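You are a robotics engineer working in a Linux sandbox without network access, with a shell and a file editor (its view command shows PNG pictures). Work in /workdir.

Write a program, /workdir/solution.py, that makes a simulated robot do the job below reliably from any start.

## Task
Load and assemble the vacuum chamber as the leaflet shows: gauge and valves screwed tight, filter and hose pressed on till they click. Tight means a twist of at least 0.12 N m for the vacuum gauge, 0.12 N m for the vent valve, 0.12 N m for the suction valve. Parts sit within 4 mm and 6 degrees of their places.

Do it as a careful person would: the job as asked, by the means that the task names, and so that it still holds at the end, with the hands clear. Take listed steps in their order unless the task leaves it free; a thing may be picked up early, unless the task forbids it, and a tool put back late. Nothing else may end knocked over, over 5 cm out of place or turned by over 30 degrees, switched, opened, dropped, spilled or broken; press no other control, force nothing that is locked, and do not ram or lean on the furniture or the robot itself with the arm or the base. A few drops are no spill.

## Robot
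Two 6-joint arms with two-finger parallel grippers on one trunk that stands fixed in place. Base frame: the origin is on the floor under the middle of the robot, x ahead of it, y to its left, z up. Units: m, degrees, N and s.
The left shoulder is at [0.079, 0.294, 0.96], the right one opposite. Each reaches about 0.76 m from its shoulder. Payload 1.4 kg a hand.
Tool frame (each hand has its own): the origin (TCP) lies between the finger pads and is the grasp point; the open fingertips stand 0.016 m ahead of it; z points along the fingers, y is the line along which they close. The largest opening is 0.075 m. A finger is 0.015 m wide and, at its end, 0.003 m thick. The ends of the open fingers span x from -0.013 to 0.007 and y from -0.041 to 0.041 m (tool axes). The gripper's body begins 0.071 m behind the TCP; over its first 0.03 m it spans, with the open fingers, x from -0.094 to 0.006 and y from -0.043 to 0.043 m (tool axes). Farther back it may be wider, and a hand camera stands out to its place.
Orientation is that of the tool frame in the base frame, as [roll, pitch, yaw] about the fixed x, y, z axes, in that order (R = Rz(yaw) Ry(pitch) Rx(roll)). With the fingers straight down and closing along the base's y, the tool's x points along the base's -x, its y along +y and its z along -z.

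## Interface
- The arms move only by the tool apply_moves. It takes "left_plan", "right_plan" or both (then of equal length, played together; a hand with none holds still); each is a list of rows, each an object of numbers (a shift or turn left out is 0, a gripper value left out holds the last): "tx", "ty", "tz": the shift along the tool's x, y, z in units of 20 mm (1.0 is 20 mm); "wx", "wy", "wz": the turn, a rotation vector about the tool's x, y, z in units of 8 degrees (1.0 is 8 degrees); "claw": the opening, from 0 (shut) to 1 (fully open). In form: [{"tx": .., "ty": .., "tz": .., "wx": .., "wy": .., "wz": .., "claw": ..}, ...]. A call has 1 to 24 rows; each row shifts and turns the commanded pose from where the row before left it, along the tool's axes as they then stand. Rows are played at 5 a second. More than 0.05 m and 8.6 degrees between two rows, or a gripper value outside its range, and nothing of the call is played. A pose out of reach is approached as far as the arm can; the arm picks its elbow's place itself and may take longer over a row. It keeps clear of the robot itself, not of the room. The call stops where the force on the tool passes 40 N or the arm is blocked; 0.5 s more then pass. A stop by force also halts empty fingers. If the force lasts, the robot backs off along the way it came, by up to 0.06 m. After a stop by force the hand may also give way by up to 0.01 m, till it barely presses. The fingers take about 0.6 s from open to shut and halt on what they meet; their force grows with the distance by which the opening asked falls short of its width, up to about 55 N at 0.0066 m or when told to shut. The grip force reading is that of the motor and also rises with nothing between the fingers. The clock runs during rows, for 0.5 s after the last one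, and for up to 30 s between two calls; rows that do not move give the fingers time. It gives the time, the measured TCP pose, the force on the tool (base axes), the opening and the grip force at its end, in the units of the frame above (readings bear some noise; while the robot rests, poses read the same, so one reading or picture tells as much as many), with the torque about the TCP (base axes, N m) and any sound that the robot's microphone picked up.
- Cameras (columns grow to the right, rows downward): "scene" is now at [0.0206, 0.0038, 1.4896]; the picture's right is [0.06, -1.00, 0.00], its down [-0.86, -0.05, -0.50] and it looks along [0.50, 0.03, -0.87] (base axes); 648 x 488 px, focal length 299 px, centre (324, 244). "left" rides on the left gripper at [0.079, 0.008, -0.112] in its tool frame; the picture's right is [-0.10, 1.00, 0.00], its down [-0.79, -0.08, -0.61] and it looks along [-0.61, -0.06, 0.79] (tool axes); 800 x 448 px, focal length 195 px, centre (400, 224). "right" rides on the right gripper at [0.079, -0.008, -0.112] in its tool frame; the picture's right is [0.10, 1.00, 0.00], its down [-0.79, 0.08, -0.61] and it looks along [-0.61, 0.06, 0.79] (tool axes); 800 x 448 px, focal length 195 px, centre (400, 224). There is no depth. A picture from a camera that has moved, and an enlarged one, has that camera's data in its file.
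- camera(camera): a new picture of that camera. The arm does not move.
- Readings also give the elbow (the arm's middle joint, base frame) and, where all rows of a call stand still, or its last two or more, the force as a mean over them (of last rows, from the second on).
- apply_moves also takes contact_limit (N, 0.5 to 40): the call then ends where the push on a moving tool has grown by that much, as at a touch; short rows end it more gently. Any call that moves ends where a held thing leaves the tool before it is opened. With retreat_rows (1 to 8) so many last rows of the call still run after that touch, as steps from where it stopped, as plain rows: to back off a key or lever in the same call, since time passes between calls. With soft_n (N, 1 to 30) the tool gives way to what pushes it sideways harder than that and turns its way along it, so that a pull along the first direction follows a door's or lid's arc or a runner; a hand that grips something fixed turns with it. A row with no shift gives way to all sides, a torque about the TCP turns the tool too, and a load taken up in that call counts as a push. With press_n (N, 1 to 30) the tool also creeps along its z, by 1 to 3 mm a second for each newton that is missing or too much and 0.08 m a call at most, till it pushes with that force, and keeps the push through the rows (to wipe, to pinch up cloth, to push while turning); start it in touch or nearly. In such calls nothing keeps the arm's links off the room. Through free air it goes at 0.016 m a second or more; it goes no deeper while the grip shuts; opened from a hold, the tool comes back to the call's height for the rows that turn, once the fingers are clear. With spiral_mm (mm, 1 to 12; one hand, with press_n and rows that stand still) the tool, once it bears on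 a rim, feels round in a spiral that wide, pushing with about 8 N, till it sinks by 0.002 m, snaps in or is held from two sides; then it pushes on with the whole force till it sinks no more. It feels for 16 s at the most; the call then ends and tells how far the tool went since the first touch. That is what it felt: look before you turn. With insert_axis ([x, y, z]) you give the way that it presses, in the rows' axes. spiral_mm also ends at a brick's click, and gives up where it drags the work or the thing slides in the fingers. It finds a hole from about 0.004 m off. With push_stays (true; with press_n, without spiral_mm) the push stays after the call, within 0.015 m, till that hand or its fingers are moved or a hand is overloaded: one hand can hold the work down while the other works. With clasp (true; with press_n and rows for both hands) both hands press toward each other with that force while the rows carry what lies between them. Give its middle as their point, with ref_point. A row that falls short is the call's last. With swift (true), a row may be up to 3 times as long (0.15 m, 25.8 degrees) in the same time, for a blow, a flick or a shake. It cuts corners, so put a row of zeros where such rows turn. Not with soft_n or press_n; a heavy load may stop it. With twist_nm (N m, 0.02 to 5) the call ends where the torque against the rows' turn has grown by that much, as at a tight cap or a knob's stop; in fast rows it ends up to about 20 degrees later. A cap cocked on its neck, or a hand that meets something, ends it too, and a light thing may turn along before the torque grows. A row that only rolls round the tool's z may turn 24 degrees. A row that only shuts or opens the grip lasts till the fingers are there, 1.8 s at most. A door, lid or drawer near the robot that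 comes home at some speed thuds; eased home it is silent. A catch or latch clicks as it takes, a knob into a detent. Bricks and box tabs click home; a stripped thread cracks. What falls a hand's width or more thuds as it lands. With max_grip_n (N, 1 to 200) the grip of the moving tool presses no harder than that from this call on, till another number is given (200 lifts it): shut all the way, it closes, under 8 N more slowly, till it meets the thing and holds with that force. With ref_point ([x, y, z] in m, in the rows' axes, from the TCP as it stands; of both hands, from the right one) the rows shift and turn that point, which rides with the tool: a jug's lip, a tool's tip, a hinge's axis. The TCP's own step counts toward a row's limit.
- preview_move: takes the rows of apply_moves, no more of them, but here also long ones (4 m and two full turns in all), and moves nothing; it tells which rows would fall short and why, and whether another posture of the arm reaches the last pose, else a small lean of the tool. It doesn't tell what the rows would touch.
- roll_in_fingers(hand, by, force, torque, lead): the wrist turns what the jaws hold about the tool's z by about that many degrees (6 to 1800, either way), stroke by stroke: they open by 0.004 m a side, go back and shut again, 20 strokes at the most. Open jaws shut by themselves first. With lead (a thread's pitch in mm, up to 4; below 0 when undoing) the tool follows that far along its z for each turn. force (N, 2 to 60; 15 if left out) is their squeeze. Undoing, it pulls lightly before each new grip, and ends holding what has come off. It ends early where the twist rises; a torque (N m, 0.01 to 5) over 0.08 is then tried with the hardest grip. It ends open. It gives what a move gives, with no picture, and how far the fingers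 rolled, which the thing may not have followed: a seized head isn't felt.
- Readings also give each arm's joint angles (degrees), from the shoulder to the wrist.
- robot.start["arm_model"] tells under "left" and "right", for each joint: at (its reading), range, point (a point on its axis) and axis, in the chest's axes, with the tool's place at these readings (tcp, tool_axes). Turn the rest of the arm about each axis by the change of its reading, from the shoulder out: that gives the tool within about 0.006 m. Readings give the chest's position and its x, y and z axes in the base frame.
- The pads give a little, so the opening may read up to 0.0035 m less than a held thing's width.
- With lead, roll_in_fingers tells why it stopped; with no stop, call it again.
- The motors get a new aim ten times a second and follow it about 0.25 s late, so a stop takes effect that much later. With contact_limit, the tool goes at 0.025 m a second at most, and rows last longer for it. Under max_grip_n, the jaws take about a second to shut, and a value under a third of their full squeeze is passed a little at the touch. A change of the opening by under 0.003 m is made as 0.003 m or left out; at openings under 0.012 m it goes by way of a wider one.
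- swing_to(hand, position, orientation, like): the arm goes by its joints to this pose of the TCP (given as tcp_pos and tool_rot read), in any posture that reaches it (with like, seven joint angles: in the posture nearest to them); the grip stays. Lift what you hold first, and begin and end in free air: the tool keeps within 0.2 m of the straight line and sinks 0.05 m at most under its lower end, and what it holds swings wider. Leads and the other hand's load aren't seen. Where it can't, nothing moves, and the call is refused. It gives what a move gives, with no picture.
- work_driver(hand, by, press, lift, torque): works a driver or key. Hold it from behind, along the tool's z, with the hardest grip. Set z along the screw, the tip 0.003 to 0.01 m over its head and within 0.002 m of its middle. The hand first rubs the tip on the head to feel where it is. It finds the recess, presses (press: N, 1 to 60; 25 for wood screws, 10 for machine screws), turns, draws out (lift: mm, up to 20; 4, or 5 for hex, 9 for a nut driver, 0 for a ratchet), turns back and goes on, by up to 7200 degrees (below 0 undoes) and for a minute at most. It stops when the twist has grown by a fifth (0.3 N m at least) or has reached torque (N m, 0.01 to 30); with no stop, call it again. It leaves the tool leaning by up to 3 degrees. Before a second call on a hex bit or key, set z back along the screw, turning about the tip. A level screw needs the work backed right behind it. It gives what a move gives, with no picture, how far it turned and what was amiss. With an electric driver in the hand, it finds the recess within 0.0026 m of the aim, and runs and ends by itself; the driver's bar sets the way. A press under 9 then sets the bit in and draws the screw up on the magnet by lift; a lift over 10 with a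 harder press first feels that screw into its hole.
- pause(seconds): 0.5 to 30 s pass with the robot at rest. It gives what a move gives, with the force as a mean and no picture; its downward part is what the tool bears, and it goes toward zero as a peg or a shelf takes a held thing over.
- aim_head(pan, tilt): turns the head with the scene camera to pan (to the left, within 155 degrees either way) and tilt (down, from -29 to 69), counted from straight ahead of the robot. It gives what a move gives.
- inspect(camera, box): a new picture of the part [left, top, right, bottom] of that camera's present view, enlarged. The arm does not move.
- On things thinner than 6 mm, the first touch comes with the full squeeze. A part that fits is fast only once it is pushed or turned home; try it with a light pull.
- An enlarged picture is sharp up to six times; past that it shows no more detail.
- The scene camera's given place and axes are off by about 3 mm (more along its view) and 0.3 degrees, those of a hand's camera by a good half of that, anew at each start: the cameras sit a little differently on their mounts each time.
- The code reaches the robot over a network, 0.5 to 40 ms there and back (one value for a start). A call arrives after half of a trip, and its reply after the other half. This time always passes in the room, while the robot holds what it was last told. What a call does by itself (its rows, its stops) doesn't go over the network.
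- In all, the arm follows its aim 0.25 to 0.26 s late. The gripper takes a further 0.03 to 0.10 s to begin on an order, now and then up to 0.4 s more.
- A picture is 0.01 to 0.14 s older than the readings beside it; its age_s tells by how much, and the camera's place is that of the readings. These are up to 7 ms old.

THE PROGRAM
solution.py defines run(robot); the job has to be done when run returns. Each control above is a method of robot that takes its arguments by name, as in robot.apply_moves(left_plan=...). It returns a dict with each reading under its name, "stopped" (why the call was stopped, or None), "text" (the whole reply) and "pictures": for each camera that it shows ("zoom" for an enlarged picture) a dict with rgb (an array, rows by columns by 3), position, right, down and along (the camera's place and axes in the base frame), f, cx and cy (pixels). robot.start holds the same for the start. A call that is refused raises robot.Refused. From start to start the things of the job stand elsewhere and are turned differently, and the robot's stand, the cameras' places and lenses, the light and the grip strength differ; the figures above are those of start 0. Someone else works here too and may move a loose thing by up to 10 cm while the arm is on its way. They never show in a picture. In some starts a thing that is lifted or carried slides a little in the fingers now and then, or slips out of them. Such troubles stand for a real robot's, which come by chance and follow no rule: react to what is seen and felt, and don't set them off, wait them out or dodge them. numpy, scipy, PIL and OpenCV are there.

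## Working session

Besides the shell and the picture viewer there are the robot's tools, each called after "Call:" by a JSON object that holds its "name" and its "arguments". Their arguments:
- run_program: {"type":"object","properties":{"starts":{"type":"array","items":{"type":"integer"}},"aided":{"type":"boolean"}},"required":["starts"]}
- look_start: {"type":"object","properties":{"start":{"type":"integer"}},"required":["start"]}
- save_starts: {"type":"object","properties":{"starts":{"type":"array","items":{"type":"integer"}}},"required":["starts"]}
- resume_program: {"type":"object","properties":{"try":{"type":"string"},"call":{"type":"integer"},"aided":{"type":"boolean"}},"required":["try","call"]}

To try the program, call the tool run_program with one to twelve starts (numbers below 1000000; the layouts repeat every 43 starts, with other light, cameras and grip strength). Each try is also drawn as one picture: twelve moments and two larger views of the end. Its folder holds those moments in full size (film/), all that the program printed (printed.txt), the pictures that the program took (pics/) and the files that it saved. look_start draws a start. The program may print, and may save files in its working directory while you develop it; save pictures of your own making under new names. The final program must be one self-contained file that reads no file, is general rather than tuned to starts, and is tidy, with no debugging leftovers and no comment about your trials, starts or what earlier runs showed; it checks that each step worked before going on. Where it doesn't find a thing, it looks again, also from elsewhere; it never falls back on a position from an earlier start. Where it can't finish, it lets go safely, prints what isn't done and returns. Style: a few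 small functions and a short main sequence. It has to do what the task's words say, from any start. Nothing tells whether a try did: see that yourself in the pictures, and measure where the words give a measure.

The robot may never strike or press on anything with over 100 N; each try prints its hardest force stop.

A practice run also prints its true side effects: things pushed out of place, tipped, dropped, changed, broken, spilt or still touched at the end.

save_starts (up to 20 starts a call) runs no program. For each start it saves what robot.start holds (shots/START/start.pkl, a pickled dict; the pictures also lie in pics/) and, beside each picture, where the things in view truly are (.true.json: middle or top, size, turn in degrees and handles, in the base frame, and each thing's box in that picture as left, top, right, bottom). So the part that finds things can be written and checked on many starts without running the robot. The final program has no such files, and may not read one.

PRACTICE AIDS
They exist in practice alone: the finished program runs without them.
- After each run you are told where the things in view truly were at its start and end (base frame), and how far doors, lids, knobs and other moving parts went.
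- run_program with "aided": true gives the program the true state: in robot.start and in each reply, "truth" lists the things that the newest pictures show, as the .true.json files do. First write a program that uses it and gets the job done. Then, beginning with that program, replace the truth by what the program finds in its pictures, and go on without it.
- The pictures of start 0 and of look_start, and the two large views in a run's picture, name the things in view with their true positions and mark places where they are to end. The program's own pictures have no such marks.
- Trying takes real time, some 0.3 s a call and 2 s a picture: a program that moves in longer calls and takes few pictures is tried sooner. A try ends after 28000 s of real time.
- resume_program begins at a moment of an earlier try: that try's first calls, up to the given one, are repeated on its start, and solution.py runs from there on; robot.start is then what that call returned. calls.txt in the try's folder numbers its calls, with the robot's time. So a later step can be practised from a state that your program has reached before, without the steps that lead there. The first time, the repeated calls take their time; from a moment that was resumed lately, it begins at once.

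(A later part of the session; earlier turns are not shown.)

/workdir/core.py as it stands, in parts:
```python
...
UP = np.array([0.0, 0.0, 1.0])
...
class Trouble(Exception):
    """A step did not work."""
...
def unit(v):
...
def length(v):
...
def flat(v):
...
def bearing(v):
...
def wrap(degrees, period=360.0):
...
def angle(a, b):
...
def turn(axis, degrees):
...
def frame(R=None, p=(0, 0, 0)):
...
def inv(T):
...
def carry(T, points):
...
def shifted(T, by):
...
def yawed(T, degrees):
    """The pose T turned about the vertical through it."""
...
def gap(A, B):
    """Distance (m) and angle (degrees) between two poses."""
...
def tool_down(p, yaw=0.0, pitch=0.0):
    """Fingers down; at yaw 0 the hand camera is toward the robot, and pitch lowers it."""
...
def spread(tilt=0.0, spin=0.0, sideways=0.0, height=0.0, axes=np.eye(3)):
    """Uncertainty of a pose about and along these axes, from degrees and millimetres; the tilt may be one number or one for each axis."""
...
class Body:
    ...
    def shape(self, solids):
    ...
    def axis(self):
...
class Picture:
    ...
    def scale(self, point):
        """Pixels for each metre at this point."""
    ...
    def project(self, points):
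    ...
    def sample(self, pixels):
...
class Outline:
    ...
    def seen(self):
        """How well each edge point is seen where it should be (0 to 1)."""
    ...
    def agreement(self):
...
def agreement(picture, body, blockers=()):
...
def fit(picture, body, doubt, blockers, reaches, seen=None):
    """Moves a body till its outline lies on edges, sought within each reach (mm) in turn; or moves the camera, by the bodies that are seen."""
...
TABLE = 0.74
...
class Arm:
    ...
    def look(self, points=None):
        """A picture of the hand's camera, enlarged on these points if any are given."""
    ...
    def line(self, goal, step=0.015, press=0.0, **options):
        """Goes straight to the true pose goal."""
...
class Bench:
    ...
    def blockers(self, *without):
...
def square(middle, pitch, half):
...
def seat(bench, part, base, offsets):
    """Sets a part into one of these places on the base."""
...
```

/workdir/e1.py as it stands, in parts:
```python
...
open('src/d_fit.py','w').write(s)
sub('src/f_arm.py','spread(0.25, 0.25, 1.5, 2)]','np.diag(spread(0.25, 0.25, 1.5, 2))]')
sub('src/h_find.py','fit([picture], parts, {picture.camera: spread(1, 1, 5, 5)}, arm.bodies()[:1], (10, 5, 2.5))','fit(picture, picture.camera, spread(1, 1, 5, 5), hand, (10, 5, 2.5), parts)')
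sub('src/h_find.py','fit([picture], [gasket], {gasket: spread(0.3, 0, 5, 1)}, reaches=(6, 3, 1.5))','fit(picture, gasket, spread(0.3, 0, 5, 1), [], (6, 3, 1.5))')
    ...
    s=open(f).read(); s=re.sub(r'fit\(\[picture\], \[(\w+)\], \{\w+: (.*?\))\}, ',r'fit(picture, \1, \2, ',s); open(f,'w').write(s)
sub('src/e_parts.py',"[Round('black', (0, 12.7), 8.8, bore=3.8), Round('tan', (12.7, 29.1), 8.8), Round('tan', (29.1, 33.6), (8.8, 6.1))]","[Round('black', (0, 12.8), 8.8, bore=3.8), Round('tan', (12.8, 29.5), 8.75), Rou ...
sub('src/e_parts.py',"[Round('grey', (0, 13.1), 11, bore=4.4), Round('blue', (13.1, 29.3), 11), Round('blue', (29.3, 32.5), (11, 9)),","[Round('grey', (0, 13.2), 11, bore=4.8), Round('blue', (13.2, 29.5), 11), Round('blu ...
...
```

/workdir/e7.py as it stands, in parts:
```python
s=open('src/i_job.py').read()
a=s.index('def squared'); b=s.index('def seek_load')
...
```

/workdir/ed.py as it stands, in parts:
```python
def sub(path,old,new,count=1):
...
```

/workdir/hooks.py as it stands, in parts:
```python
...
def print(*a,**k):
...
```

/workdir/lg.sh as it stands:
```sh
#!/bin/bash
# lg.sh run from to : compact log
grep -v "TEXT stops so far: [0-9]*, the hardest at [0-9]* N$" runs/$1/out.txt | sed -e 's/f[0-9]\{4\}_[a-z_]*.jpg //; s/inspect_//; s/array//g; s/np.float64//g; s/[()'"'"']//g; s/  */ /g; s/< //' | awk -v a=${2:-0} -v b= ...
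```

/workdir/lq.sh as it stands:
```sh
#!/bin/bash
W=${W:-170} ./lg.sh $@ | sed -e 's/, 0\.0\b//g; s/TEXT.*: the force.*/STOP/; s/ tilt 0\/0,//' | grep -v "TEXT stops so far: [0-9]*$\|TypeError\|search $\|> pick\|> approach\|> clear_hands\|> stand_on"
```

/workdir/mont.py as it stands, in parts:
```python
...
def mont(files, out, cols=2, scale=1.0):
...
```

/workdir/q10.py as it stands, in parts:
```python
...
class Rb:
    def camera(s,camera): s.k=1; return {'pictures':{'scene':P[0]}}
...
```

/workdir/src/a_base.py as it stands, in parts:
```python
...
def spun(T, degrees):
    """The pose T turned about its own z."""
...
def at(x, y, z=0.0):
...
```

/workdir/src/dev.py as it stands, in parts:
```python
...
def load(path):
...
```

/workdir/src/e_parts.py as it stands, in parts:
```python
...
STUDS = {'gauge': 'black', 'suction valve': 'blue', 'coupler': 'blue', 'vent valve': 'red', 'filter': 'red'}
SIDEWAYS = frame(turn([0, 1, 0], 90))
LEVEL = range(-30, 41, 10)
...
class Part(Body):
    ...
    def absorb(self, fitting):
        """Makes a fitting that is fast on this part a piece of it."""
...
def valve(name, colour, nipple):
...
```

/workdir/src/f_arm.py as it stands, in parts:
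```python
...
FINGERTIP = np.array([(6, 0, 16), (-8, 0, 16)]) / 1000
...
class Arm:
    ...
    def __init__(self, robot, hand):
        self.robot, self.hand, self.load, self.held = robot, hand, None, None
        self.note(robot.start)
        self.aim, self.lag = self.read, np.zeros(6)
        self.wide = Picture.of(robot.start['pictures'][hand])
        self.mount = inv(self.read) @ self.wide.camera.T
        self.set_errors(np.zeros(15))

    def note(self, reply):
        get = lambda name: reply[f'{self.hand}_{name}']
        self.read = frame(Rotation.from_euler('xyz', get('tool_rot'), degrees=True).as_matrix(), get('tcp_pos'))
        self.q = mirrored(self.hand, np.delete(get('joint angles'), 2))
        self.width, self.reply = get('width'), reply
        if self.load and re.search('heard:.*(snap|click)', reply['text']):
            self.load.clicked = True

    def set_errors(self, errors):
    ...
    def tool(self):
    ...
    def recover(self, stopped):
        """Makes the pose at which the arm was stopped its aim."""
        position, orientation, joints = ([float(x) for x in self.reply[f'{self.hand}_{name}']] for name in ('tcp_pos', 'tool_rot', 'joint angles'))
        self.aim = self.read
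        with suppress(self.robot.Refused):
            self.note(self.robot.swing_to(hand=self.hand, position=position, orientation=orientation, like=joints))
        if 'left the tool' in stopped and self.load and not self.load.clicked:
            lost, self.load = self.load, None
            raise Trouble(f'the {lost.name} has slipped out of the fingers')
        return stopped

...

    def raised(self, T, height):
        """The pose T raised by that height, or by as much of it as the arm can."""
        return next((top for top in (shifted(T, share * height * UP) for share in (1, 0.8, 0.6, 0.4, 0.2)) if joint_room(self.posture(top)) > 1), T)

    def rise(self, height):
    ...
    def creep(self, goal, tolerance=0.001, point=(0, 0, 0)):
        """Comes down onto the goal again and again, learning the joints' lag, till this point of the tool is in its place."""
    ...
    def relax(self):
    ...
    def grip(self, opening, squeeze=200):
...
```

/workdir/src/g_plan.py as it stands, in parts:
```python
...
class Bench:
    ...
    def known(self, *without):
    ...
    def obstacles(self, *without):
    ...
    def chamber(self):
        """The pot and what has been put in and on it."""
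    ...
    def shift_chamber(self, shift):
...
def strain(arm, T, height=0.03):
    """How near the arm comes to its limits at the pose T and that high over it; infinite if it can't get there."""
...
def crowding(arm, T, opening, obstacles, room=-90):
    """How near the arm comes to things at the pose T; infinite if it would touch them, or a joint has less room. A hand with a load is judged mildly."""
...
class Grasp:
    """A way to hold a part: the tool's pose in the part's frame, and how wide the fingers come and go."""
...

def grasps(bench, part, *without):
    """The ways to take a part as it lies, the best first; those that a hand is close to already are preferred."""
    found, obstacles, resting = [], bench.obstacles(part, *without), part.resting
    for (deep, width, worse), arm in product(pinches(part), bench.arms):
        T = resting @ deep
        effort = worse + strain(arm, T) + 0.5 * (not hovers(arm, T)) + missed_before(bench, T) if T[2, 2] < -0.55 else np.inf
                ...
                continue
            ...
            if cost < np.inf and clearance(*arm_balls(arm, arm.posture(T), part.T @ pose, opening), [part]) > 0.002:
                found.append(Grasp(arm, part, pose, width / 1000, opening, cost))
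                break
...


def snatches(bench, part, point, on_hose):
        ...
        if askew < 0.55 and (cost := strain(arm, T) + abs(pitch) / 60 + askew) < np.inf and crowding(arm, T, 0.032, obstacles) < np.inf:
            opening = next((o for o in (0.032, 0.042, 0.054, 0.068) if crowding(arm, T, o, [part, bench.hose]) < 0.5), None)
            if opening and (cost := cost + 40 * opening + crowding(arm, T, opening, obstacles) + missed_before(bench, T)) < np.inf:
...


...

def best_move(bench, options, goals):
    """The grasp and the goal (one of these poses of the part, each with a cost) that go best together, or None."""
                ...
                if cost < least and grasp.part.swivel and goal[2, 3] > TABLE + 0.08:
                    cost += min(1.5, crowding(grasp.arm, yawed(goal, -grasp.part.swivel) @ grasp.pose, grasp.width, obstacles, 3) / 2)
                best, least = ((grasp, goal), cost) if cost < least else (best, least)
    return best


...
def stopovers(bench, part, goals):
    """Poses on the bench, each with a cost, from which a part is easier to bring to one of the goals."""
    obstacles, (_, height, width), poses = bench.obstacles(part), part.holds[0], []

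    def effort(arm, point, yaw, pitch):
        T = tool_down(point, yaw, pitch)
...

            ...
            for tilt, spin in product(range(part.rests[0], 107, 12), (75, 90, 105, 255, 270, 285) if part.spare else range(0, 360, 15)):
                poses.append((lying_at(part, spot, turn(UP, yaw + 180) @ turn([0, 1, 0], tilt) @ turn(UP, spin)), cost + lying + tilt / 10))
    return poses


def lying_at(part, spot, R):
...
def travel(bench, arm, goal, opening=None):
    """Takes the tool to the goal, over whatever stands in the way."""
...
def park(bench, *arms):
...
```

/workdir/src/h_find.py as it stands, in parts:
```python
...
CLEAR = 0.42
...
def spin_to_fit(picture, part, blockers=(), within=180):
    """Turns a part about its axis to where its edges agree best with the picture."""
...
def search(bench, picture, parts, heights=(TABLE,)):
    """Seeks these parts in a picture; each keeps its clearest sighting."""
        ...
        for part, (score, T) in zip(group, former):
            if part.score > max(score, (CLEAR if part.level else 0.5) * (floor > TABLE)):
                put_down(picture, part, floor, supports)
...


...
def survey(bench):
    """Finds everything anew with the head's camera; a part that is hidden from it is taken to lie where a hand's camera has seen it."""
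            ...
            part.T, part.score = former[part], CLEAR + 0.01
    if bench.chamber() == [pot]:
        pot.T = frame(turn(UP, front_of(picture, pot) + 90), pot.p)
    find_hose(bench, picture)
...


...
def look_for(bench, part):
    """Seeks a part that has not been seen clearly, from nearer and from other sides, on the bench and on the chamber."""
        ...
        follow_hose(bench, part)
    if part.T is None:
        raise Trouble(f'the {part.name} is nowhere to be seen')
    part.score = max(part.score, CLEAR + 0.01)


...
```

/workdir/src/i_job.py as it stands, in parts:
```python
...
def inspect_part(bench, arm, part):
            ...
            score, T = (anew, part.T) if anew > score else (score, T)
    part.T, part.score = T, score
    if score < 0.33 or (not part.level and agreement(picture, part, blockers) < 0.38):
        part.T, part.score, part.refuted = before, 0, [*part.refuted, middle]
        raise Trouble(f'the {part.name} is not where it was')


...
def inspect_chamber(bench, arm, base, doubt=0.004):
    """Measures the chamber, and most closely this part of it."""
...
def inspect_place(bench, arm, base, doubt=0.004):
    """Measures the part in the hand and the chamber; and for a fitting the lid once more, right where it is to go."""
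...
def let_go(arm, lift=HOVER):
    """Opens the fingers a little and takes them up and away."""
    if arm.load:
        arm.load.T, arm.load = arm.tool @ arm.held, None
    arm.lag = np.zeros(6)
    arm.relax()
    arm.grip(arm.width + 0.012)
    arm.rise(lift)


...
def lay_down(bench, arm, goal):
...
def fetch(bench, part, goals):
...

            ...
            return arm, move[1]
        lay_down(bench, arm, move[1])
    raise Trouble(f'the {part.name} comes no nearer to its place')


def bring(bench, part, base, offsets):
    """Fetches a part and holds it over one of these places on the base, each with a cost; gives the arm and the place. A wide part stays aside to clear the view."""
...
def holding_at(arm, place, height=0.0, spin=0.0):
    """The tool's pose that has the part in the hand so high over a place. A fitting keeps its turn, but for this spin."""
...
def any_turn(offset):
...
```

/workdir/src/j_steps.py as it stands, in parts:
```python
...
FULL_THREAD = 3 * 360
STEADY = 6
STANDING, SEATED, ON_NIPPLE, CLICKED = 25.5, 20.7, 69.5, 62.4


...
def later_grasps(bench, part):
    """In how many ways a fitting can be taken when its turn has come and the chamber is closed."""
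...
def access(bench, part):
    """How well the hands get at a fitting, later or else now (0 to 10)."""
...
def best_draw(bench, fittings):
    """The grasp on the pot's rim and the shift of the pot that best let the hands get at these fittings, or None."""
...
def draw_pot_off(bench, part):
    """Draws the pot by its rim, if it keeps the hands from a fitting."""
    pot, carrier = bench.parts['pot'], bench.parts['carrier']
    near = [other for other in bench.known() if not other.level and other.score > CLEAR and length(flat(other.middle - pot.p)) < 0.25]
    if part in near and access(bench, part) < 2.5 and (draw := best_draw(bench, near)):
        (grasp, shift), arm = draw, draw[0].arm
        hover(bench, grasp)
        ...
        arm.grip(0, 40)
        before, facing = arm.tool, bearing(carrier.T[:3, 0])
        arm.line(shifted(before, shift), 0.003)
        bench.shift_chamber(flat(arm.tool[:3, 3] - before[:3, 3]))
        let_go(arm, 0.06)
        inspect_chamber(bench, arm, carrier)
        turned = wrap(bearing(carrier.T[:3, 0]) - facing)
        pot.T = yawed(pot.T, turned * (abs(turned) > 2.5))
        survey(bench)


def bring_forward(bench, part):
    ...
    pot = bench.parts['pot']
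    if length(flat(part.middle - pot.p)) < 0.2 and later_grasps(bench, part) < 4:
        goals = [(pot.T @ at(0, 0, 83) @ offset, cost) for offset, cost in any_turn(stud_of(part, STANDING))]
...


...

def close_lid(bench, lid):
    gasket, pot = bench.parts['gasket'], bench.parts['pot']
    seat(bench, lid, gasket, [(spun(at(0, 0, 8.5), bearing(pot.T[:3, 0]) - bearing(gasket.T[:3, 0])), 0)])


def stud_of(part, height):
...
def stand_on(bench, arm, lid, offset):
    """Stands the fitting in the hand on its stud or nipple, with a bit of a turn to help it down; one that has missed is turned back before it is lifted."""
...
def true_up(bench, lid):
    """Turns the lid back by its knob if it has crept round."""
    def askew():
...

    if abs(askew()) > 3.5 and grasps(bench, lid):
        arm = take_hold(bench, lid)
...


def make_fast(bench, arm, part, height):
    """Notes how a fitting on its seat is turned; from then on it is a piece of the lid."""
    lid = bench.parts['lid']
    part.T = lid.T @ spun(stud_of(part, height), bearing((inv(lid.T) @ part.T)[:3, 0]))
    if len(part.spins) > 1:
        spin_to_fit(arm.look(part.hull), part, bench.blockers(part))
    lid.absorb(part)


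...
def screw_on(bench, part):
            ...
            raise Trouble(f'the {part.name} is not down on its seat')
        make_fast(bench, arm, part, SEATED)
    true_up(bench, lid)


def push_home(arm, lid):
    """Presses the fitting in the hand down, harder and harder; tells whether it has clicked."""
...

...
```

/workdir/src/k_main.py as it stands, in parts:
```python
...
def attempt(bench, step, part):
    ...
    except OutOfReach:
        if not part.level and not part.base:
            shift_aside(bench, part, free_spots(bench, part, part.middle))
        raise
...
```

```bash
cd /workdir && for a in "21 734 860" "6 810 880" "17 795 863" "31 753 822"; do set -- $a; echo "== $1"; W=175 ./lq.sh 038_start$1 $2 $3 | grep -v "load \|place \|chamber left\|chamber right\|line_up\|home_in\|STATE\|TROUBLE"; done
```

```text
== 21
[734 1353s] > true_up lid
[734 1353s] DONE filter cpu 247
[739 1372s] part left coupler [0.75], [ -5.1 -13.4 -0.2] tilt 92/90
[742 1381s] part left coupler [0.74], [ -5. -12.5 0.1] tilt 90/90
[742 1381s] approach coupler left [298. 345. 759.] pitch -15 yaw -90 cost 2.4 open 57 hold [ 2.8 -8.5 16.4] -> left [406. 182. 762.] pitch -3 yaw 70
[746 1386s] > lay_down left
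[757 1411s] part left coupler [0.49], [4.3 3.8 0.7] tilt 85/90
[759 1416s] part left coupler [0.67], [ 3.3 -7.6 0.5] tilt 89/90
[762 1427s] part left coupler [0.76], [ 4.1 -7. -0.4] tilt 91/90
[762 1427s] approach coupler left [396. 171. 762.] pitch 19 yaw 81 cost 4.3 open 29 hold [ -2.8 -10.9 -0.1] -> left [386. 163. 764.] pitch 20 yaw -120
[767 1433s] > lay_down left
[778 1460s] part left coupler [0.79], [ -7.8 -14.5 0.9] tilt 91/90
[781 1470s] part left coupler [0.73], [ -7.5 -14.4 1.1] tilt 90/90
[781 1470s] approach coupler left [376. 149. 758.] pitch 15 yaw 59 cost 2.3 open 57 hold [ 2.2 -6.7 16.3] -> left [370. 146. 760.] pitch 3 yaw -110
[786 1477s] > lay_down left
[797 1504s] part left coupler [0.02], [ 15. -38. 4.] tilt 90/90
[797 1504s] MISHAP the coupler is not where it was do_stage/attempt/attempt/press_on/bring/fetch/approach/part
[809 1513s] survey pump ? leaf 19 pot 12 hold 8 coup 21
[812 1534s] part left coupler [0.72], [ -9. -13.4 0.2] tilt 90/90
[814 1541s] part left coupler [0.75], [ -7.7 -14.2 0.7] tilt 89/90
[817 1550s] part left coupler [0.74], [ -7.7 -14.6 0.4] tilt 89/90
[817 1550s] approach coupler left [355. 184. 760.] pitch -15 yaw 55 cost 2.3 open 57 hold [-2.2 -8.7 16.4] -> left [336. 253. 762.] pitch 1 yaw -90
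[821 1555s] > lay_down left
[831 1578s] part left coupler [0.68], [-12. -8.1 -0.5] tilt 90/90
[833 1584s] part left coupler [0.7], [-11.7 -8.2 0.3] tilt 89/90
[836 1593s] part left coupler [0.71], [-11.2 -7.5 0.5] tilt 89/90
[836 1593s] approach coupler left [342. 290. 759.] pitch 29 yaw 95 cost 2.4 open 46 hold [ 0.1 -7.8 11. ] -> left [470. 81. 909.] pitch -60 yaw 82
[860 1627s] > push_home left lid
== 6
[810 1502s] > true_up lid
[810 1502s] DONE filter cpu 348
[810 1502s] > shift_aside coupler
[810 1502s] > move_roughly
[836 1552s] survey pump ? leaf 15 pot 6 hold 6 coup 9
[839 1582s] part left coupler [0.7], [ -0.7 -12.5 0.3] tilt 90/90
[842 1590s] part left coupler [0.67], [ -0.5 -11.9 0.4] tilt 90/90
[842 1590s] approach coupler left [310. 76. 762.] pitch 20 yaw -153 cost 4.7 open 29 hold [ 2.8 -10.9 10.6] -> left [368. -25. 908.] pitch -70 yaw 67
[880 1654s] > push_home left lid
== 17
[795 1500s] > true_up lid
[795 1500s] DONE filter cpu 458
[799 1515s] part left coupler [0.75], [-1.3 -0.9 2.2] tilt 89/90
[802 1526s] part left coupler [0.75], [ 0.4 -2.6 -1.2] tilt 90/90
[802 1526s] approach coupler left [291. 359. 757.] pitch -0 yaw -60 cost 2.1 open 57 hold [ 0.2 -7. 16.4] -> left [405. 252. 760.] pitch 13 yaw 70
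[806 1532s] > lay_down left
[817 1558s] part left coupler [0.49], [-14.2 11. -2.2] tilt 51/90
[817 1558s] > shift_aside coupler
[817 1558s] > move_roughly
[820 1573s] STOP
[822 1576s] STOP
[824 1580s] MISHAP the fingers missed the coupler do_stage/attempt/attempt/shift_aside/move_roughly
[837 1587s] survey pump ? leaf 20 pot 6 hold 6 coup 5
[839 1611s] part left coupler [0.78], [ 4.5 0.4 -1. ] tilt 89/90
[842 1620s] part left coupler [0.76], [ 4.7 0.9 -1.1] tilt 90/90
[842 1620s] approach coupler left [331. 180. 757.] pitch 40 yaw -91 cost 3.3 open 46 hold [ 0.1 -6.9 9.8] -> left [416. 135. 902.] pitch -50 yaw -139
[863 1653s] > push_home left lid
== 31
[753 1363s] > true_up lid
[753 1363s] DONE filter cpu 338
[753 1363s] > shift_aside coupler
[753 1363s] > move_roughly
[778 1403s] survey pump ? leaf 13 pot 2 hold 2 coup 1
[780 1424s] part left coupler [0.73], [-1.3 2.3 -2.2] tilt 90/90
[783 1435s] part left coupler [0.73], [-1.3 2.4 -2.4] tilt 90/90
[783 1435s] approach coupler left [296. 231. 756.] pitch -0 yaw -4 cost 1.9 open 46 hold [-0.8 -7. 6.5] -> left [312. 84. 760.] pitch 0 yaw 60
[787 1440s] > lay_down left
[797 1460s] part left coupler [0.74], [-6.1 -0.6 -2.1] tilt 91/90
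[799 1467s] part left coupler [0.75], [-6.5 -1.1 -1.1] tilt 89/90
[802 1476s] part left coupler [0.77], [-6.8 -1.7 -1. ] tilt 89/90
[802 1476s] approach coupler left [330. 113. 758.] pitch 29 yaw 33 cost 2.3 open 46 hold [-0.9 -7.7 11. ] -> left [340. -42. 907.] pitch -60 yaw -157
[822 1503s] > push_home left lid
```

```bash
cd /workdir && python - <<'E'
import sys; sys.path.insert(0,'src')
import dev, numpy as np
L=dev.load('runs/038_start3'); last=None
for c in L:
    for t in c['reply'].get('truth') or []:
        if t['name']=='fittings holder' and (last is None or np.abs(np.array(t['centre'])-last).max()>0.002): print(c['n'],t['centre'],t['yaw'],t['tilt']); last=np.array(t['centre'])
E
python q1.py 038_start3 345 372 right holder "suction"; sed -n 1,60p src/d_fit.py | head -5; grep -n "def \|^class " src/a_base.py src/c_shapes.py src/d_fit.py | cut -d: -f3- | tr '\n' ' '
```

```text
0 [0.46, -0.237, 0.752] -89.0 0
354 [0.464, -0.242, 0.752] -88.0 0
355 [0.465, -0.243, 0.778] -88.0 5
357 [0.415, -0.299, 0.77] 137.0 8
359 [0.414, -0.299, 0.752] 137.0 0
361 [0.415, -0.302, 0.752] 138.0 0
366 [0.417, -0.302, 0.752] 138.0 0
380 [0.415, -0.301, 0.752] 139.0 0
388 [0.419, -0.299, 0.752] 137.0 0
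345 ('valve', [466, -366, 767], -45.0, 90) ('older', [460, -237, 752], -89.0, 0)
346 (24, -1) [ 181. -564.  994.] [180.  15. 115.] w 0.0582 q [-66.   0. 100.  65.  90.  -1.] F [ 0. -0.  0.] 
347 (2, -1) [ 181. -564.  994.] [180.  15. 115.] w 0.0582 q [-66.   0. 100.  65.  90.  -1.] F [ 0.  1. -1.] 
348 (19, 0.64) [ 480. -353.  822.] [ 178.  -19. -126.] w 0.0483 q [  3.  61.  55.  77. 104. -50.] F [-4. -0.  0.] 
349 ('valve', [466, -366, 767], -45.0, 90) ('older', [460, -237, 752], -89.0, 0)
350 (16, -1) [ 467. -364.  800.] [ 178.   -8. -133.] w 0.0483 q [ -2.  52.  73.  61.  95. -49.] F [-0. -1.  0.] 
351 (15, -1) [ 472. -365.  801.] [ 178.   -8. -133.] w 0.0483 q [ -2.  53.  70.  63.  95. -49.] F [1. 0. 1.] 
352 ('valve', [466, -366, 767], -45.0, 90) ('older', [460, -237, 752], -89.0, 0)
353 (6, -1) conta=12 [ 472. -366.  772.] [ 178.   -9. -133.] w 0.0483 q [ -2.  57.  71.  60.  96. -49.] F [-1. -0.  2.] 
354 (2, 0.0) max_g=45 [ 470. -364.  772.] [ 178.   -9. -132.] w 0.0255 q [ -2.  57.  71.  60.  96. -49.] F [0. 0. 3.] 
355 (5, -1) [ 471. -365.  805.] [ 178.  -10. -132.] w 0.0252 q [ -2.  55.  67.  66.  96. -49.] F [-1. -0. -4.] 
356 ('valve', [469, -367, 801], -44.0, 91) ('older', [465, -243, 778], -88.0, 5)
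357 (24, -1) [ 323. -213.  794.] [174. -12.  84.] w 0.0246 q [  3.  12. 144.  17.  79. 100.] F [-0.  0. -1.] 
358 ('valve', [326, -213, 791], 171.0, 93) ('older', [415, -299, 770], 137.0, 8)
359 (16, -1) [ 326. -211.  775.] [-178.  -10.   82.] w 0.0204 q [  4.  21. 136.  24.  80. 101.] F [-2. -1.  8.] 
360 (15, -1) [ 327. -208.  774.] [-176.  -10.   82.] w 0.0204 q [  4.  22. 135.  24.  79. 101.] F [-2. -0.  8.] 
361 (15, -1) [ 334. -214.  777.] [-178.   -9.   82.] w 0.0204 q [  4.  21. 135.  24.  81. 101.] F [-4. -3. 15.] 
362 (15, -1) [ 334. -213.  773.] [-178.  -10.   82.] w 0.0204 q [  3.  22. 135.  23.  80. 101.] F [-4. -3. 14.] 
363 (15, -1) [ 329. -212.  773.] [-178.  -10.   82.] w 0.0204 q [  4.  22. 136.  24.  80. 101.] F [-2. -3. 15.] 
364 (6, -1) [ 328. -212.  769.] [-176.  -11.   81.] w 0.0204 q [  3.  23. 135.  23.  79. 101.] F [-7. -8. 30.] 
365 (1, -1) [ 330. -211.  774.] [-177.  -11.   81.] w 0.0204 q [  3.  22. 135.  24.  78. 101.] F [ 2. -1.  6.] 
366 (2, 0.43) max_g=200 [ 328. -210.  774.] [-177.  -12.   82.] w 0.0324 q [  3.  22. 136.  24.  78. 100.] F [ 0. -2.  7.] 
367 (5, -1) [ 326. -210.  815.] [-177.  -12.   82.] w 0.0324 q [  3.  14. 134.  33.  77. 100.] F [ 0. -0. -2.] 
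368 (24, -1) [ 306. -221.  900.] [ 160.   32. -134.] w 0.0324 q [  1.  -2. 128.  46.  53. -48.] F [2. 1. 1.] 
369 (10, 0.64) [ 333. -216.  811.] [-177.   43.  -96.] w 0.0486 q [  1.  11. 140.  19.  48. -78.] F [-0. -0.  1.] 
370 ('valve', [328, -209, 768], 173.0, 91) ('older', [417, -302, 752], 138.0, 0)
371 (24, -1) [ 302. -197.  942.] [154. -26. 126.] w 0.0486 q [ -6.  -3. 128.  50.  54.  56.] F [-1.  0.  1.] 
# ---------------------------------------------------------------- pictures, and fitting shapes to them

class Picture:
    def __init__(self, rgb, f, centre, camera):
        self.rgb, self.f, self.centre, self.camera = rgb, f, centre, camera
class Trouble(Exception): class OutOfReach(Trouble): def unit(v): def length(v): def flat(v): def heading(degrees): def bearing(v): def wrap(degrees, period=360.0): def angle(a, b): def rot(vector): def turn(axis, degrees): def rotvec(R): def align(a, b): def frame(R=None, p=(0, 0, 0)): def inv(T): def carry(T, points): def shifted(T, by): def spun(T, degrees): def yawed(T, degrees): def upright(T, point): def at(x, y, z=0.0): def blend(A, B, t): def gap(A, B): def between(poses, metres, degrees): def tool_down(p, yaw=0.0, pitch=0.0): def shoulder(hand): def mirrored(hand, q): def chain(hand, q): def leverage(hand, q, point=(0, 0, 0)): def solve_arm(hand, T): def joint_room(q): def ring_points(radius, z, n, phase=0.0): def planes(corners): def segment(a, b, spacing): class Solid:     def __init__(self, colour, corners):     def moved(self, T):     def edges(self, eye, spacing):     def distance(self, points):     def skin(self, spacing): class Round(Solid):     def __init__(self, colour, z, radius, bore=None, place=np.eye(4)):     def edges(self, eye, spacing): def box(colour, x, y, z): def hexagon(colour, z0, z1, flats, phase=0.0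, bevel=0.0): def span(faces, eye, rays, shrink): def spread(tilt=0.0, spin=0.0, sideways=0.0, height=0.0, axes=np.eye(3)): class Body:     def __init__(self, T, solids=()):     def shape(self, solids):     def p(self):     def axis(self):     def middle(self):     def hull(self):     def nudge(self, twist):     def distance(self, points):     def hit(self, eye, rays, shrink=0.0): class Cloud:     def __init__(self, points):     def spaced(self, middle, nearest, farthest):     def course(self, point):     def distance(self, points): class Picture:     def __init__(self, rgb, f, centre, camera):     def of(cls, data):     def scale(self, point):     def reduced(self, point, scale):     def project(self, points):     def rays(self, pixels):     def on_level(self, pixels, z):     def inside(self, pixels, border=3):     def sample(self, pixels):     def box_around(self, points): def crests(response): class Outline:     def __init__(self, picture, body, blockers=()):     def keep(self, mask):     def points(self):     def pixels(self):     def normals(self):     def response(self, reach):     def offsets(self, reach):     def slopes(self):     def seen(self):     def agreement(self):     def evidence(self): def agreement(picture, body, blockers=()): def best_shift(picture, bodies, blockers, likely, doubt): def fit(picture, body, doubt, blockers, reaches, seen=None): 
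```

```bash
cd /workdir && cat > q14.py <<'E'
from case import *
from mont import mont
ims=[]
for f in ('runs/038_start26/case_0724_inspect_part.pkl','runs/038_start3/case_0394_inspect_part.pkl','runs/038_start3/case_0349_inspect_part.pkl'):
    name,B,a,k,pics,truth=load(f); pic=pics[0]; h=B.parts['holder']; t=[t for t in truth if t['name']=='fittings holder'][0]; print(t)
    h.T=frame(turn(UP,t['yaw']),[*t['centre'][:2],TABLE]); fit(pic,h,spread(0,2,6,2),B.blockers(h),(10,5,2,1)); print(agreement(pic,h,B.blockers(h)))
    g=np.stack(np.meshgrid(np.arange(-150,150,0.25),np.arange(-45,45,0.25),[15.]),-1)[:,:,0]/1000
    px=np.float32(pic.project(carry(h.T,g.reshape(-1,3))).reshape(*g.shape[:2],2)); im=cv2.remap(np.uint8(pic.rgb)[...,::-1],px[...,0],px[...,1],1); im=cv2.convertScaleAbs(im,alpha=1.5)
    for x in range(-140,141,20): cv2.line(im,(4*(x+150),170),(4*(x+150),190),(0,0,255)); cv2.putText(im,str(x),(4*(x+150)-10,350),0,0.4,(0,255,255))
    print('cam',carry(inv(h.T),pic.camera.p)); ims.append(im)
    if '26' in f:
        p=a[2]; grid = square(pic.project(p.middle), p.radius / 30 * pic.scale(p.middle), 36); m=(pic.sample(grid)-pic.cast); print(np.percentile(m.reshape(-1,3),[10,30,50,70,90],axis=0).round(2), m[36,36],m[24,36],m[46,36])
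mont(ims,'v/a.png',1)
E
python q14.py
```

```text
{'name': 'fittings holder', 'centre': [0.482, -0.346, 0.752], 'size': [0.27, 0.06, 0.024], 'yaw': -95.0, 'tilt': 0, 'foot_top_z': [0.74, 0.764]}
0.7167029876832157
cam [-0.1008 -0.0603  0.1976]
[[ 4.12 -0.06 -0.1 ]
 [ 4.52  0.09  0.21]
 [ 4.73  0.11  0.23]
 [ 4.83  0.12  0.24]
 [ 4.99  0.18  0.33]] [4.7342 0.1979 0.3435] [ 4.312  -0.0847 -0.1692] [4.7366 0.1888 0.3533]
{'name': 'fittings holder', 'centre': [0.42, -0.298, 0.752], 'size': [0.27, 0.06, 0.024], 'yaw': 137.0, 'tilt': 0, 'foot_top_z': [0.74, 0.764]}
0.7894924037322244
cam [0.0089 0.1543 0.1271]
{'name': 'fittings holder', 'centre': [0.46, -0.237, 0.752], 'size': [0.27, 0.06, 0.024], 'yaw': -89.0, 'tilt': 0, 'foot_top_z': [0.74, 0.764]}
0.8428478509100121
cam [ 0.1479 -0.0005  0.2166]
```

View /workdir/v/a.png

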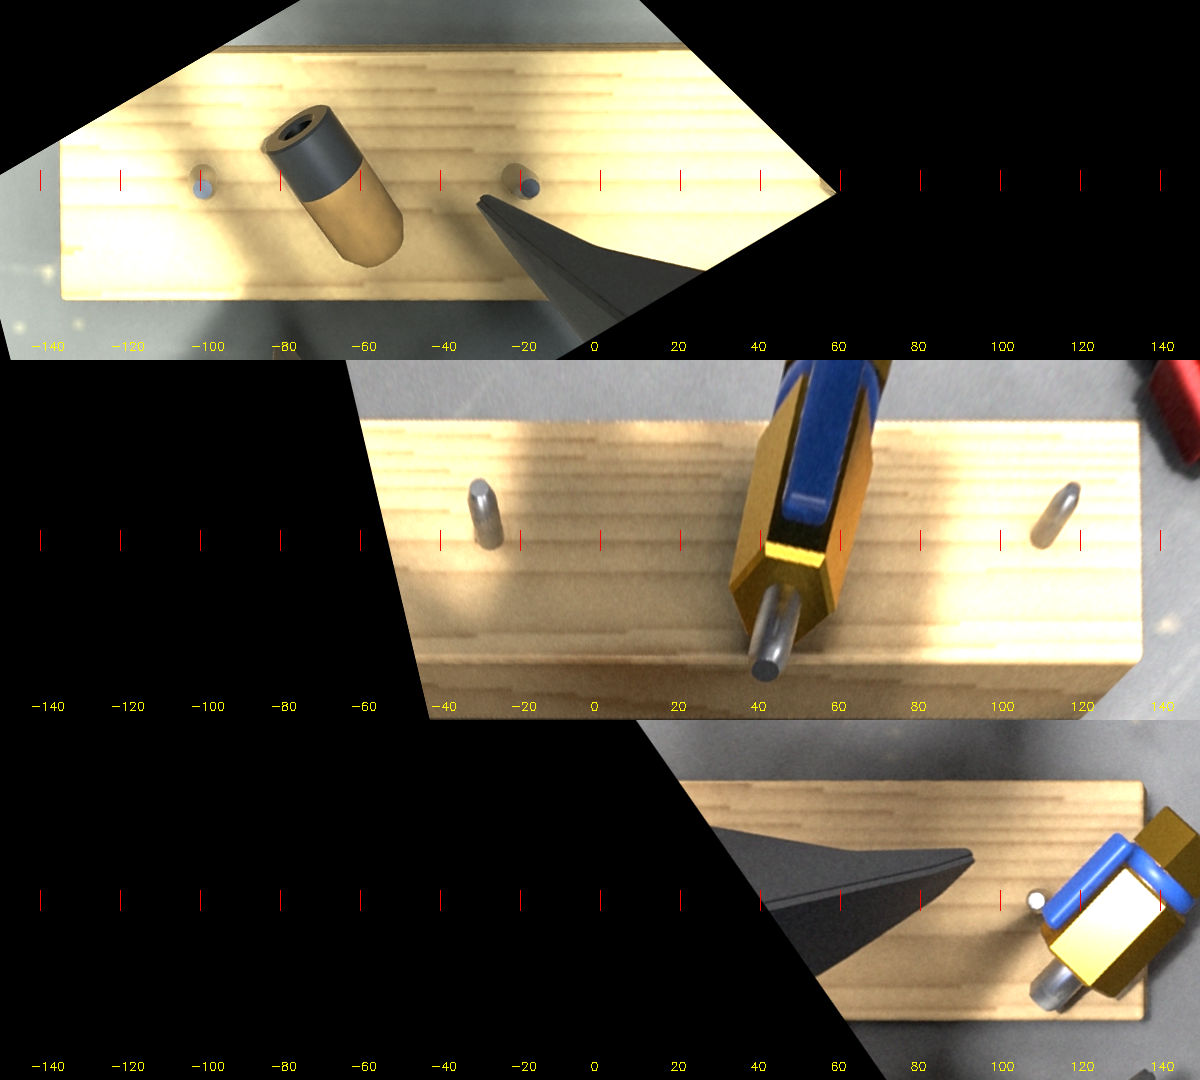

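```bash
cd /workdir && mkdir -p old/src10 && cp src/*.py old/src10/ && python - <<'E'
from ed import sub
# arm
sub('src/f_arm.py',"self.robot, self.hand, self.load, self.held = robot, hand, None, None","self.robot, self.hand, self.load, self.held, self.clicks = robot, hand, None, None, 0")
sub('src/f_arm.py',"""        if self.load and re.search('heard:.*(snap|click)', reply['text']):
            self.load.clicked = True
""","""        self.clicks += bool(re.search('heard:.*(snap|click)', reply['text']))
""")
sub('src/f_arm.py',"if 'left the tool' in stopped and self.load and not self.load.clicked:","if 'left the tool' in stopped and self.load:")
sub('src/f_arm.py','''    def raised(self, T, height):
        """The pose T raised by that height, or by as much of it as the arm can."""
        return next((top for top in (shifted(T, share * height * UP) for share''','''    def raised(self, T, height, way=UP):
        """The pose T raised by that height, or by as much of it as the arm can."""
        return next((top for top in (shifted(T, share * height * way) for share''')
# planning
sub('src/g_plan.py','''def grasps(bench, part, *without):''','''def meets_peg(holder, T, opening):
    """Whether fingers that shut at the pose T might get a peg of the holder as well."""
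    tops = np.zeros((0, 3)) if holder.T is None else carry(inv(T) @ holder.T, PEGS)
    return (np.abs(tops + [0.002, 0, 0]) < [0.016, opening / 2 + 0.008, 0.018]).all(1).any()


def grasps(bench, part, *without):''')
sub('src/g_plan.py',"found.append(Grasp(arm, part, pose, width / 1000, opening, cost))","found.append(Grasp(arm, part, pose, width / 1000, opening, cost + 2 * meets_peg(bench.parts['holder'], resting @ pose, opening)))")
sub('src/e_parts.py',"SIDEWAYS = frame(","PEGS = np.array([(x, 0, 24) for x in (-110, -46, 24, 100)]) / 1000\nSIDEWAYS = frame(")
sub('src/g_plan.py','''def best_move(bench, options, goals):''','''def way_back(T):
    """The way by which fingers at the pose T come out from under the hose."""
    return unit(-T[:3, 2] * [1, 1, 0.4])


def best_move(bench, options, goals):''')
sub('src/g_plan.py','''                    cost += min(1.5, crowding(grasp.arm, yawed(goal, -grasp.part.swivel) @ grasp.pose, grasp.width, obstacles, 3) / 2)
''','''                    after = yawed(goal, -grasp.part.swivel) @ grasp.pose
                    after = shifted(after, 0.035 * way_back(after)) if grasp.part.spare else after
                    cost += min(1.5, crowding(grasp.arm, after, grasp.width, obstacles, 3) / 2)
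''')
sub('src/g_plan.py','''                poses.append((lying_at(part, spot, turn(UP, yaw + 180) @ turn([0, 1, 0], tilt) @ turn(UP, spin)), cost + lying + tilt / 10))
''','''                T = lying_at(part, spot, turn(UP, yaw + 180) @ turn([0, 1, 0], tilt) @ turn(UP, spin))
                bend = angle(T[:3, 0], pump.p - spot) if part.spare and pump.T is not None else 0
                poses.append((T, cost + lying + tilt / 10 + (bend / 75) ** 2))
''')
sub('src/g_plan.py',"obstacles, (_, height, width), poses = bench.obstacles(part), part.holds[0], []\n\n    def effort","obstacles, pump, (_, height, width), poses = bench.obstacles(part), bench.parts['pump'], part.holds[0], []\n\n    def effort")
# finding
sub('src/h_find.py','''            if part.score > max(score, (CLEAR if part.level else 0.5) * (floor > TABLE)):''','''            perched = part.score > (CLEAR if part.level else 0.5) and any(length(flat(part.middle - other.p)) < 0.12 for other in bench.chamber())
            if part.score > score and (floor == TABLE or perched):''')
sub('src/h_find.py',"    if bench.chamber() == [pot]:\n","    if pot.T is not None and not bench.parts['gasket'].base:\n")
# job
sub('src/i_job.py','''    part.T, part.score = T, score
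    if score < 0.33 or (not part.level and agreement(picture, part, blockers) < 0.38):
''','''    part.T, part.score = T, max(score, CLEAR + 0.01)
    clear = agreement(picture, part, blockers)
    if (score < 0.33 and clear < 0.42) if part.level else clear < (0.38 if score > 0.33 else 0.55):
''')
sub('src/i_job.py','''    """Opens the fingers a little and takes them up and away."""
    if arm.load:
        arm.load.T, arm.load = arm.tool @ arm.held, None
    arm.lag = np.zeros(6)
    arm.relax()
    arm.grip(arm.width + 0.012)
    arm.rise(lift)
''','''    """Opens the fingers a little and takes them up and away; from a coupler that stands, backward first."""
    part, arm.load, arm.lag = arm.load, None, np.zeros(6)
    if part:
        part.T = arm.tool @ arm.held
    hooked = part and part.spare and part.axis[2] > 0.8
    arm.relax()
    for wider in (0.005, 0.007) if hooked else [0.012]:
        arm.grip(arm.width + wider)
    if hooked:
        arm.line(arm.raised(arm.tool, 0.04, way_back(arm.tool)), 0.004)
    arm.rise(lift)
''')
sub('src/i_job.py','''        lay_down(bench, arm, move[1])
    raise Trouble(f'the {part.name} comes no nearer''','''        lay_down(bench, arm, move[1])
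        if part.spare:
            survey(bench)
            look_for(bench, part)
    raise Trouble(f'the {part.name} comes no nearer''')
# steps
sub('src/j_steps.py','''        arm.relax()
        if part.clicked:
            return
        inspect_place(bench, arm, lid)''','''        arm.relax()
        inspect_place(bench, arm, lid)''')
s=open('src/j_steps.py').read(); i=s.index('def push_home')
s=s[:i]+'''def push_home(arm, home):
    """Bears down harder and harder with the tool at this pose, till something clicks."""
    clicks = arm.clicks
    for press in range(3, 32, 4):
        if arm.line(home, 0.003, press) or arm.clicks > clicks or length(flat(arm.tool[:3, 3] - home[:3, 3])) > 0.007 or gap(arm.tool, home)[1] > 6:
            break
    arm.relax()


def press_down(bench, part, lid, last):
    """Presses on a fitting that stands on its nipple with the tips of shut fingers, by choice those of the last arm; gives the arm."""
    def top():
        return carry(lid.T @ stud_of(part, CLICKED), 2 * part.pivot[2] * UP)

    def cost(arm, pose):
        T = shifted(pose, top())
        return strain(arm, T, 0.05) + crowding(arm, T, 0, bench.obstacles(part)) + gap(T, last.tool)[1] / 300 + (arm is not last)

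    poses = [tool_down(np.zeros(3), yaw, pitch) @ frame(p=-FINGERTIP[0]) for yaw in range(0, 360, 15) for pitch in (10, 20, 30)]
    arm, pose = min(product(bench.arms, poses), key=lambda option: cost(*option))
    park(bench, *(other for other in bench.arms if other is not arm))
    travel(bench, arm, arm.raised(shifted(pose, top()), 0.04), 0)
    clicks = arm.clicks
    for _ in range(2):
        for height in (0.025, 0.014):
            inspect_chamber(bench, arm, lid)
            arm.creep(shifted(pose, top() + height * UP), 0.0012, FINGERTIP[0])
        push_home(arm, shifted(pose, top()))
        arm.rise(0.04)
        if arm.clicks > clicks:
            break
    return arm


def press_on(bench, part):
    """The filter is pressed home in the hand. The coupler is let go first, as the fingers that hold it reach down to the valve."""
    def heard():
        return sum(arm.clicks for arm in bench.arms)

    lid = bench.parts['lid']
    if not part.base:
        offsets = [(offset, abs(wrap(bearing(offset[:3, 0]) - 110)) / 60 if part.spare else 0) for offset, _ in any_turn(stud_of(part, ON_NIPPLE))]
        arm, offset = bring(bench, part, lid, offsets)
        before = heard()
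        try:
            stand_on(bench, arm, lid, offset)
            if not part.spare and heard() == before:
                push_home(arm, holding_at(arm, lid.T @ stud_of(part, CLICKED)))
            let_go(arm, 0.06)
            if heard() == before:
                arm = press_down(bench, part, lid, arm)
        finally:
            part.base = lid if heard() > before else None
        if not part.base:
            raise Trouble(f'the {part.name} does not click home')
    if part.T is not None:
        inspect_chamber(bench, arm, lid)
        make_fast(bench, arm, part, CLICKED)
    true_up(bench, lid)
'''
open('src/j_steps.py','w').write(s)
E
grep -n "clicked" src/*.py hooks.py mock.py
```

```text
src/e_parts.py:29:        self.score, self.sharp, self.turned, self.clicked, self.refuted = 0, 0, 0, False, []
src/k_main.py:25:            if arm.load and arm.width > 0.004 and not arm.load.clicked and not arm.load.base:
mock.py:19:    if press>17 and self.load: self.load.clicked=True
```

```bash
cd /workdir && python - <<'E'
from ed import sub
sub('src/e_parts.py',"self.score, self.sharp, self.turned, self.clicked, self.refuted = 0, 0, 0, False, []","self.score, self.sharp, self.turned, self.refuted = 0, 0, 0, []")
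sub('src/k_main.py'," and not arm.load.clicked and not arm.load.base:"," and not arm.load.base:")
sub('src/h_find.py',"""    if part.T is None:
        raise Trouble(f'the {part.name} is nowhere""","""    if part.T is None and not part.base:
        raise Trouble(f'the {part.name} is nowhere""")
sub('src/j_steps.py','''def make_fast(bench, arm, part, height):
    """Notes how a fitting on its seat is turned; from then on it is a piece of the lid."""
    lid = bench.parts['lid']
    part.T = lid.T @ spun(stud_of(part, height), bearing((inv(lid.T) @ part.T)[:3, 0]))
    if len(part.spins) > 1:
        spin_to_fit(arm.look(part.hull), part, bench.blockers(part))
    lid.absorb(part)
''','''def on_seat(lid, part, height):
    """The pose of a fitting at this height over its port, turned as it was last seen."""
    return lid.T @ spun(stud_of(part, height), bearing((inv(lid.T) @ part.T)[:3, 0]))
''')
sub('src/j_steps.py','''        make_fast(bench, arm, part, SEATED)
''','''        part.T = on_seat(lid, part, SEATED)
        spin_to_fit(arm.look(part.hull), part, bench.blockers(part))
        lid.absorb(part)
''')
sub('src/j_steps.py','''    if part.T is not None:
        inspect_chamber(bench, arm, lid)
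        make_fast(bench, arm, part, CLICKED)
''','''        part.T = on_seat(lid, part, CLICKED)
        inspect_chamber(bench, arm, lid)
    if part.T is not None:
        part.T = on_seat(lid, part, CLICKED)
        lid.absorb(part)
''')
sub('src/j_steps.py','''    """Draws the pot by its rim, if it keeps the hands from a fitting."""
    pot, carrier = bench.parts['pot'], bench.parts['carrier']
    near = [other for other in bench.known() if not other.level and other.score > CLEAR and length(flat(other.middle - pot.p)) < 0.25]
    if part in near and access(bench, part) < 2.5 and (draw := best_draw(bench, near)):
''','''    """Draws the open pot by its rim, if it keeps the hands from a fitting; tells whether it has."""
    pot, carrier = bench.parts['pot'], bench.parts['carrier']
    near = [other for other in bench.known() if not other.level and other.score > CLEAR and length(flat(other.middle - pot.p)) < BESIDE_POT]
    if part in near and not bench.parts['gasket'].base and access(bench, part) < 2.5 and (draw := best_draw(bench, near)):
''')
sub('src/j_steps.py','''        before, facing = arm.tool, bearing(carrier.T[:3, 0])
        arm.line(shifted(before, shift), 0.003)
        bench.shift_chamber(flat(arm.tool[:3, 3] - before[:3, 3]))
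        let_go(arm, 0.06)
        inspect_chamber(bench, arm, carrier)
        turned = wrap(bearing(carrier.T[:3, 0]) - facing)
        pot.T = yawed(pot.T, turned * (abs(turned) > 2.5))
        survey(bench)
''','''        before, moved, lead = arm.tool, np.zeros(3), 0.02 * unit(shift)
        for _ in range(4):
            if length(shift - moved) > 0.008:
                arm.line(shifted(before, shift + lead), 0.003)
                arm.relax()
                moved = flat(arm.tool[:3, 3] - before[:3, 3])
                lead = (lead + shift - moved) * min(1, 0.07 / length(lead + shift - moved))
        bench.shift_chamber(moved)
        let_go(arm, 0.06)
        inspect_chamber(bench, arm, carrier)
        survey(bench)
        return True
''')
sub('src/j_steps.py',"STEADY = 6\n","STEADY = 6\nBESIDE_POT = 0.3\n")
sub('src/j_steps.py',"if length(flat(part.middle - pot.p)) < 0.2 and later_grasps(bench, part) < 4:","if length(flat(part.middle - pot.p)) < BESIDE_POT and later_grasps(bench, part) < 4:")
sub('src/j_steps.py','''def close_lid(bench, lid):
    gasket, pot = bench.parts['gasket'], bench.parts['pot']
    seat(bench, lid, gasket, [(spun(at(0, 0, 8.5), bearing(pot.T[:3, 0]) - bearing(gasket.T[:3, 0])), 0)])''','''def close_lid(bench, lid):
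    """Sets the lid on a shade to the left, as the screwing takes it to the right."""
    gasket, pot = bench.parts['gasket'], bench.parts['pot']
    seat(bench, lid, gasket, [(spun(at(0, 0, 8.5), bearing(pot.T[:3, 0]) - bearing(gasket.T[:3, 0]) + 1.2), 0)])''')
sub('src/j_steps.py',"if abs(askew()) > 3.5 and grasps(bench, lid):","if abs(askew()) > 3.2 and grasps(bench, lid):")
sub('src/k_main.py',"        if not part.level and not part.base:\n            shift_aside","        if not part.level and not part.base and not draw_pot_off(bench, part):\n            shift_aside")
sub('src/g_plan.py',"for o in (0.032, 0.042, 0.054, 0.068)","for o in (0.032, 0.042, 0.054, 0.068, 0.075)")
sub('mock.py',"if press>17 and self.load: self.load.clicked=True","if press>17: self.clicks=getattr(self,'clicks',0)+1")
E
grep -n "def absorb" -A4 src/e_parts.py; grep -n "def gap" -A3 src/a_base.py; grep -n "def tool_down" -A4 src/a_base.py; grep -n "def solve_arm" -A32 src/a_base.py; grep -n "JOINT_RANGE =" src/a_base.py; sed -n '/def screw_on/,/^def push_home/p' src/j_steps.py
```

```text
44:    def absorb(self, fitting):
45-        """Makes a fitting that is fast on this part a piece of it."""
46-        self.shape(self.solids + [solid.moved(inv(self.T) @ fitting.T) for solid in fitting.solids])
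47-        fitting.T, fitting.base = None, self
48-
119:def gap(A, B):
120-    """Distance (m) and angle (degrees) between two poses."""
121-    return length(A[:3, 3] - B[:3, 3]), np.degrees(length(rotvec(A[:3, :3].T @ B[:3, :3])))
122-
133:def tool_down(p, yaw=0.0, pitch=0.0):
134-    """Fingers down; at yaw 0 the hand camera is toward the robot, and pitch lowers it."""
135-    return frame(turn(UP, yaw) @ turn([0, 1, 0], 180 - pitch), p)
136-
137-
175:def solve_arm(hand, T):
176-    """Joint angles for a tool pose, or None if it is too far."""
177-    wrist = carry(T, WRIST_IN_TOOL) - shoulder(hand)
178-    swing = bearing(wrist)
179-    R = turn(UP, -swing) @ T[:3, :3]
180-    z = R[:, 2]
181-    pitch = np.arctan2(-z[0], -z[2])
182-    side = -np.degrees(np.arcsin(np.clip(z[1], -1, 1)))
183-    rest = (turn([0, 1, 0], np.degrees(pitch)) @ turn([-1, 0, 0], side)).T @ R @ turn([0, 1, 0], 180)
184-    x, h = np.hypot(*wrist[:2]) - 0.02 + 0.074 * np.sin(pitch), wrist[2] + 0.074 * np.cos(pitch)
185-    upper, fore, reach = 0.264, np.hypot(0.245, 0.06), np.hypot(x, h)
186-    if not abs(upper - fore) + 0.01 < reach < upper + fore + 0.004:
187-        return None
188-    reach = min(reach, upper + fore - 0.0001)
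189-    lift = np.degrees(np.arctan2(x, h) - np.arccos((upper ** 2 + reach ** 2 - fore ** 2) / (2 * upper * reach)))
190-    elbow = np.degrees(np.arccos((reach ** 2 - upper ** 2 - fore ** 2) / (2 * upper * fore)) + np.arctan2(0.06, 0.245))
191-    return np.array([swing, lift, elbow, np.degrees(pitch) - lift - elbow + 180, 90 + side, -bearing(rest[:, 0])])
192-
193-
194-def joint_room(q):
195-    """Degrees that the tightest joint has left; the wrist bends less far when the elbow is stretched."""
196-    return -99.0 if q is None else float(min(np.minimum(q - JOINT_RANGE[:, 0], JOINT_RANGE[:, 1] - q).min(), q[2] - 24, 77 + q[2] / 8 - q[3]))
144:JOINT_RANGE = np.array([[-148, 148], [-88, 118], [14, 175], [-88, 88], [2, 178], [-118, 118.0]])
def screw_on(bench, part):
    lid = bench.parts['lid']
    if not part.base and not on_its_stud(bench, part, lid):
        start_thread(bench, part, lid)
    if part.T is not None:
        part.base = lid
        for _ in range(2):
            arm = tighten(bench, part, lid)
            if seated := stands(bench, arm, part, SEATED, 0.004):
                break
        if not seated and part.turned < 0.8 * FULL_THREAD:
            raise Trouble(f'the {part.name} is not down on its seat')
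        part.T = on_seat(lid, part, SEATED)
        spin_to_fit(arm.look(part.hull), part, bench.blockers(part))
        lid.absorb(part)
    true_up(bench, lid)


def push_home(arm, home):
```

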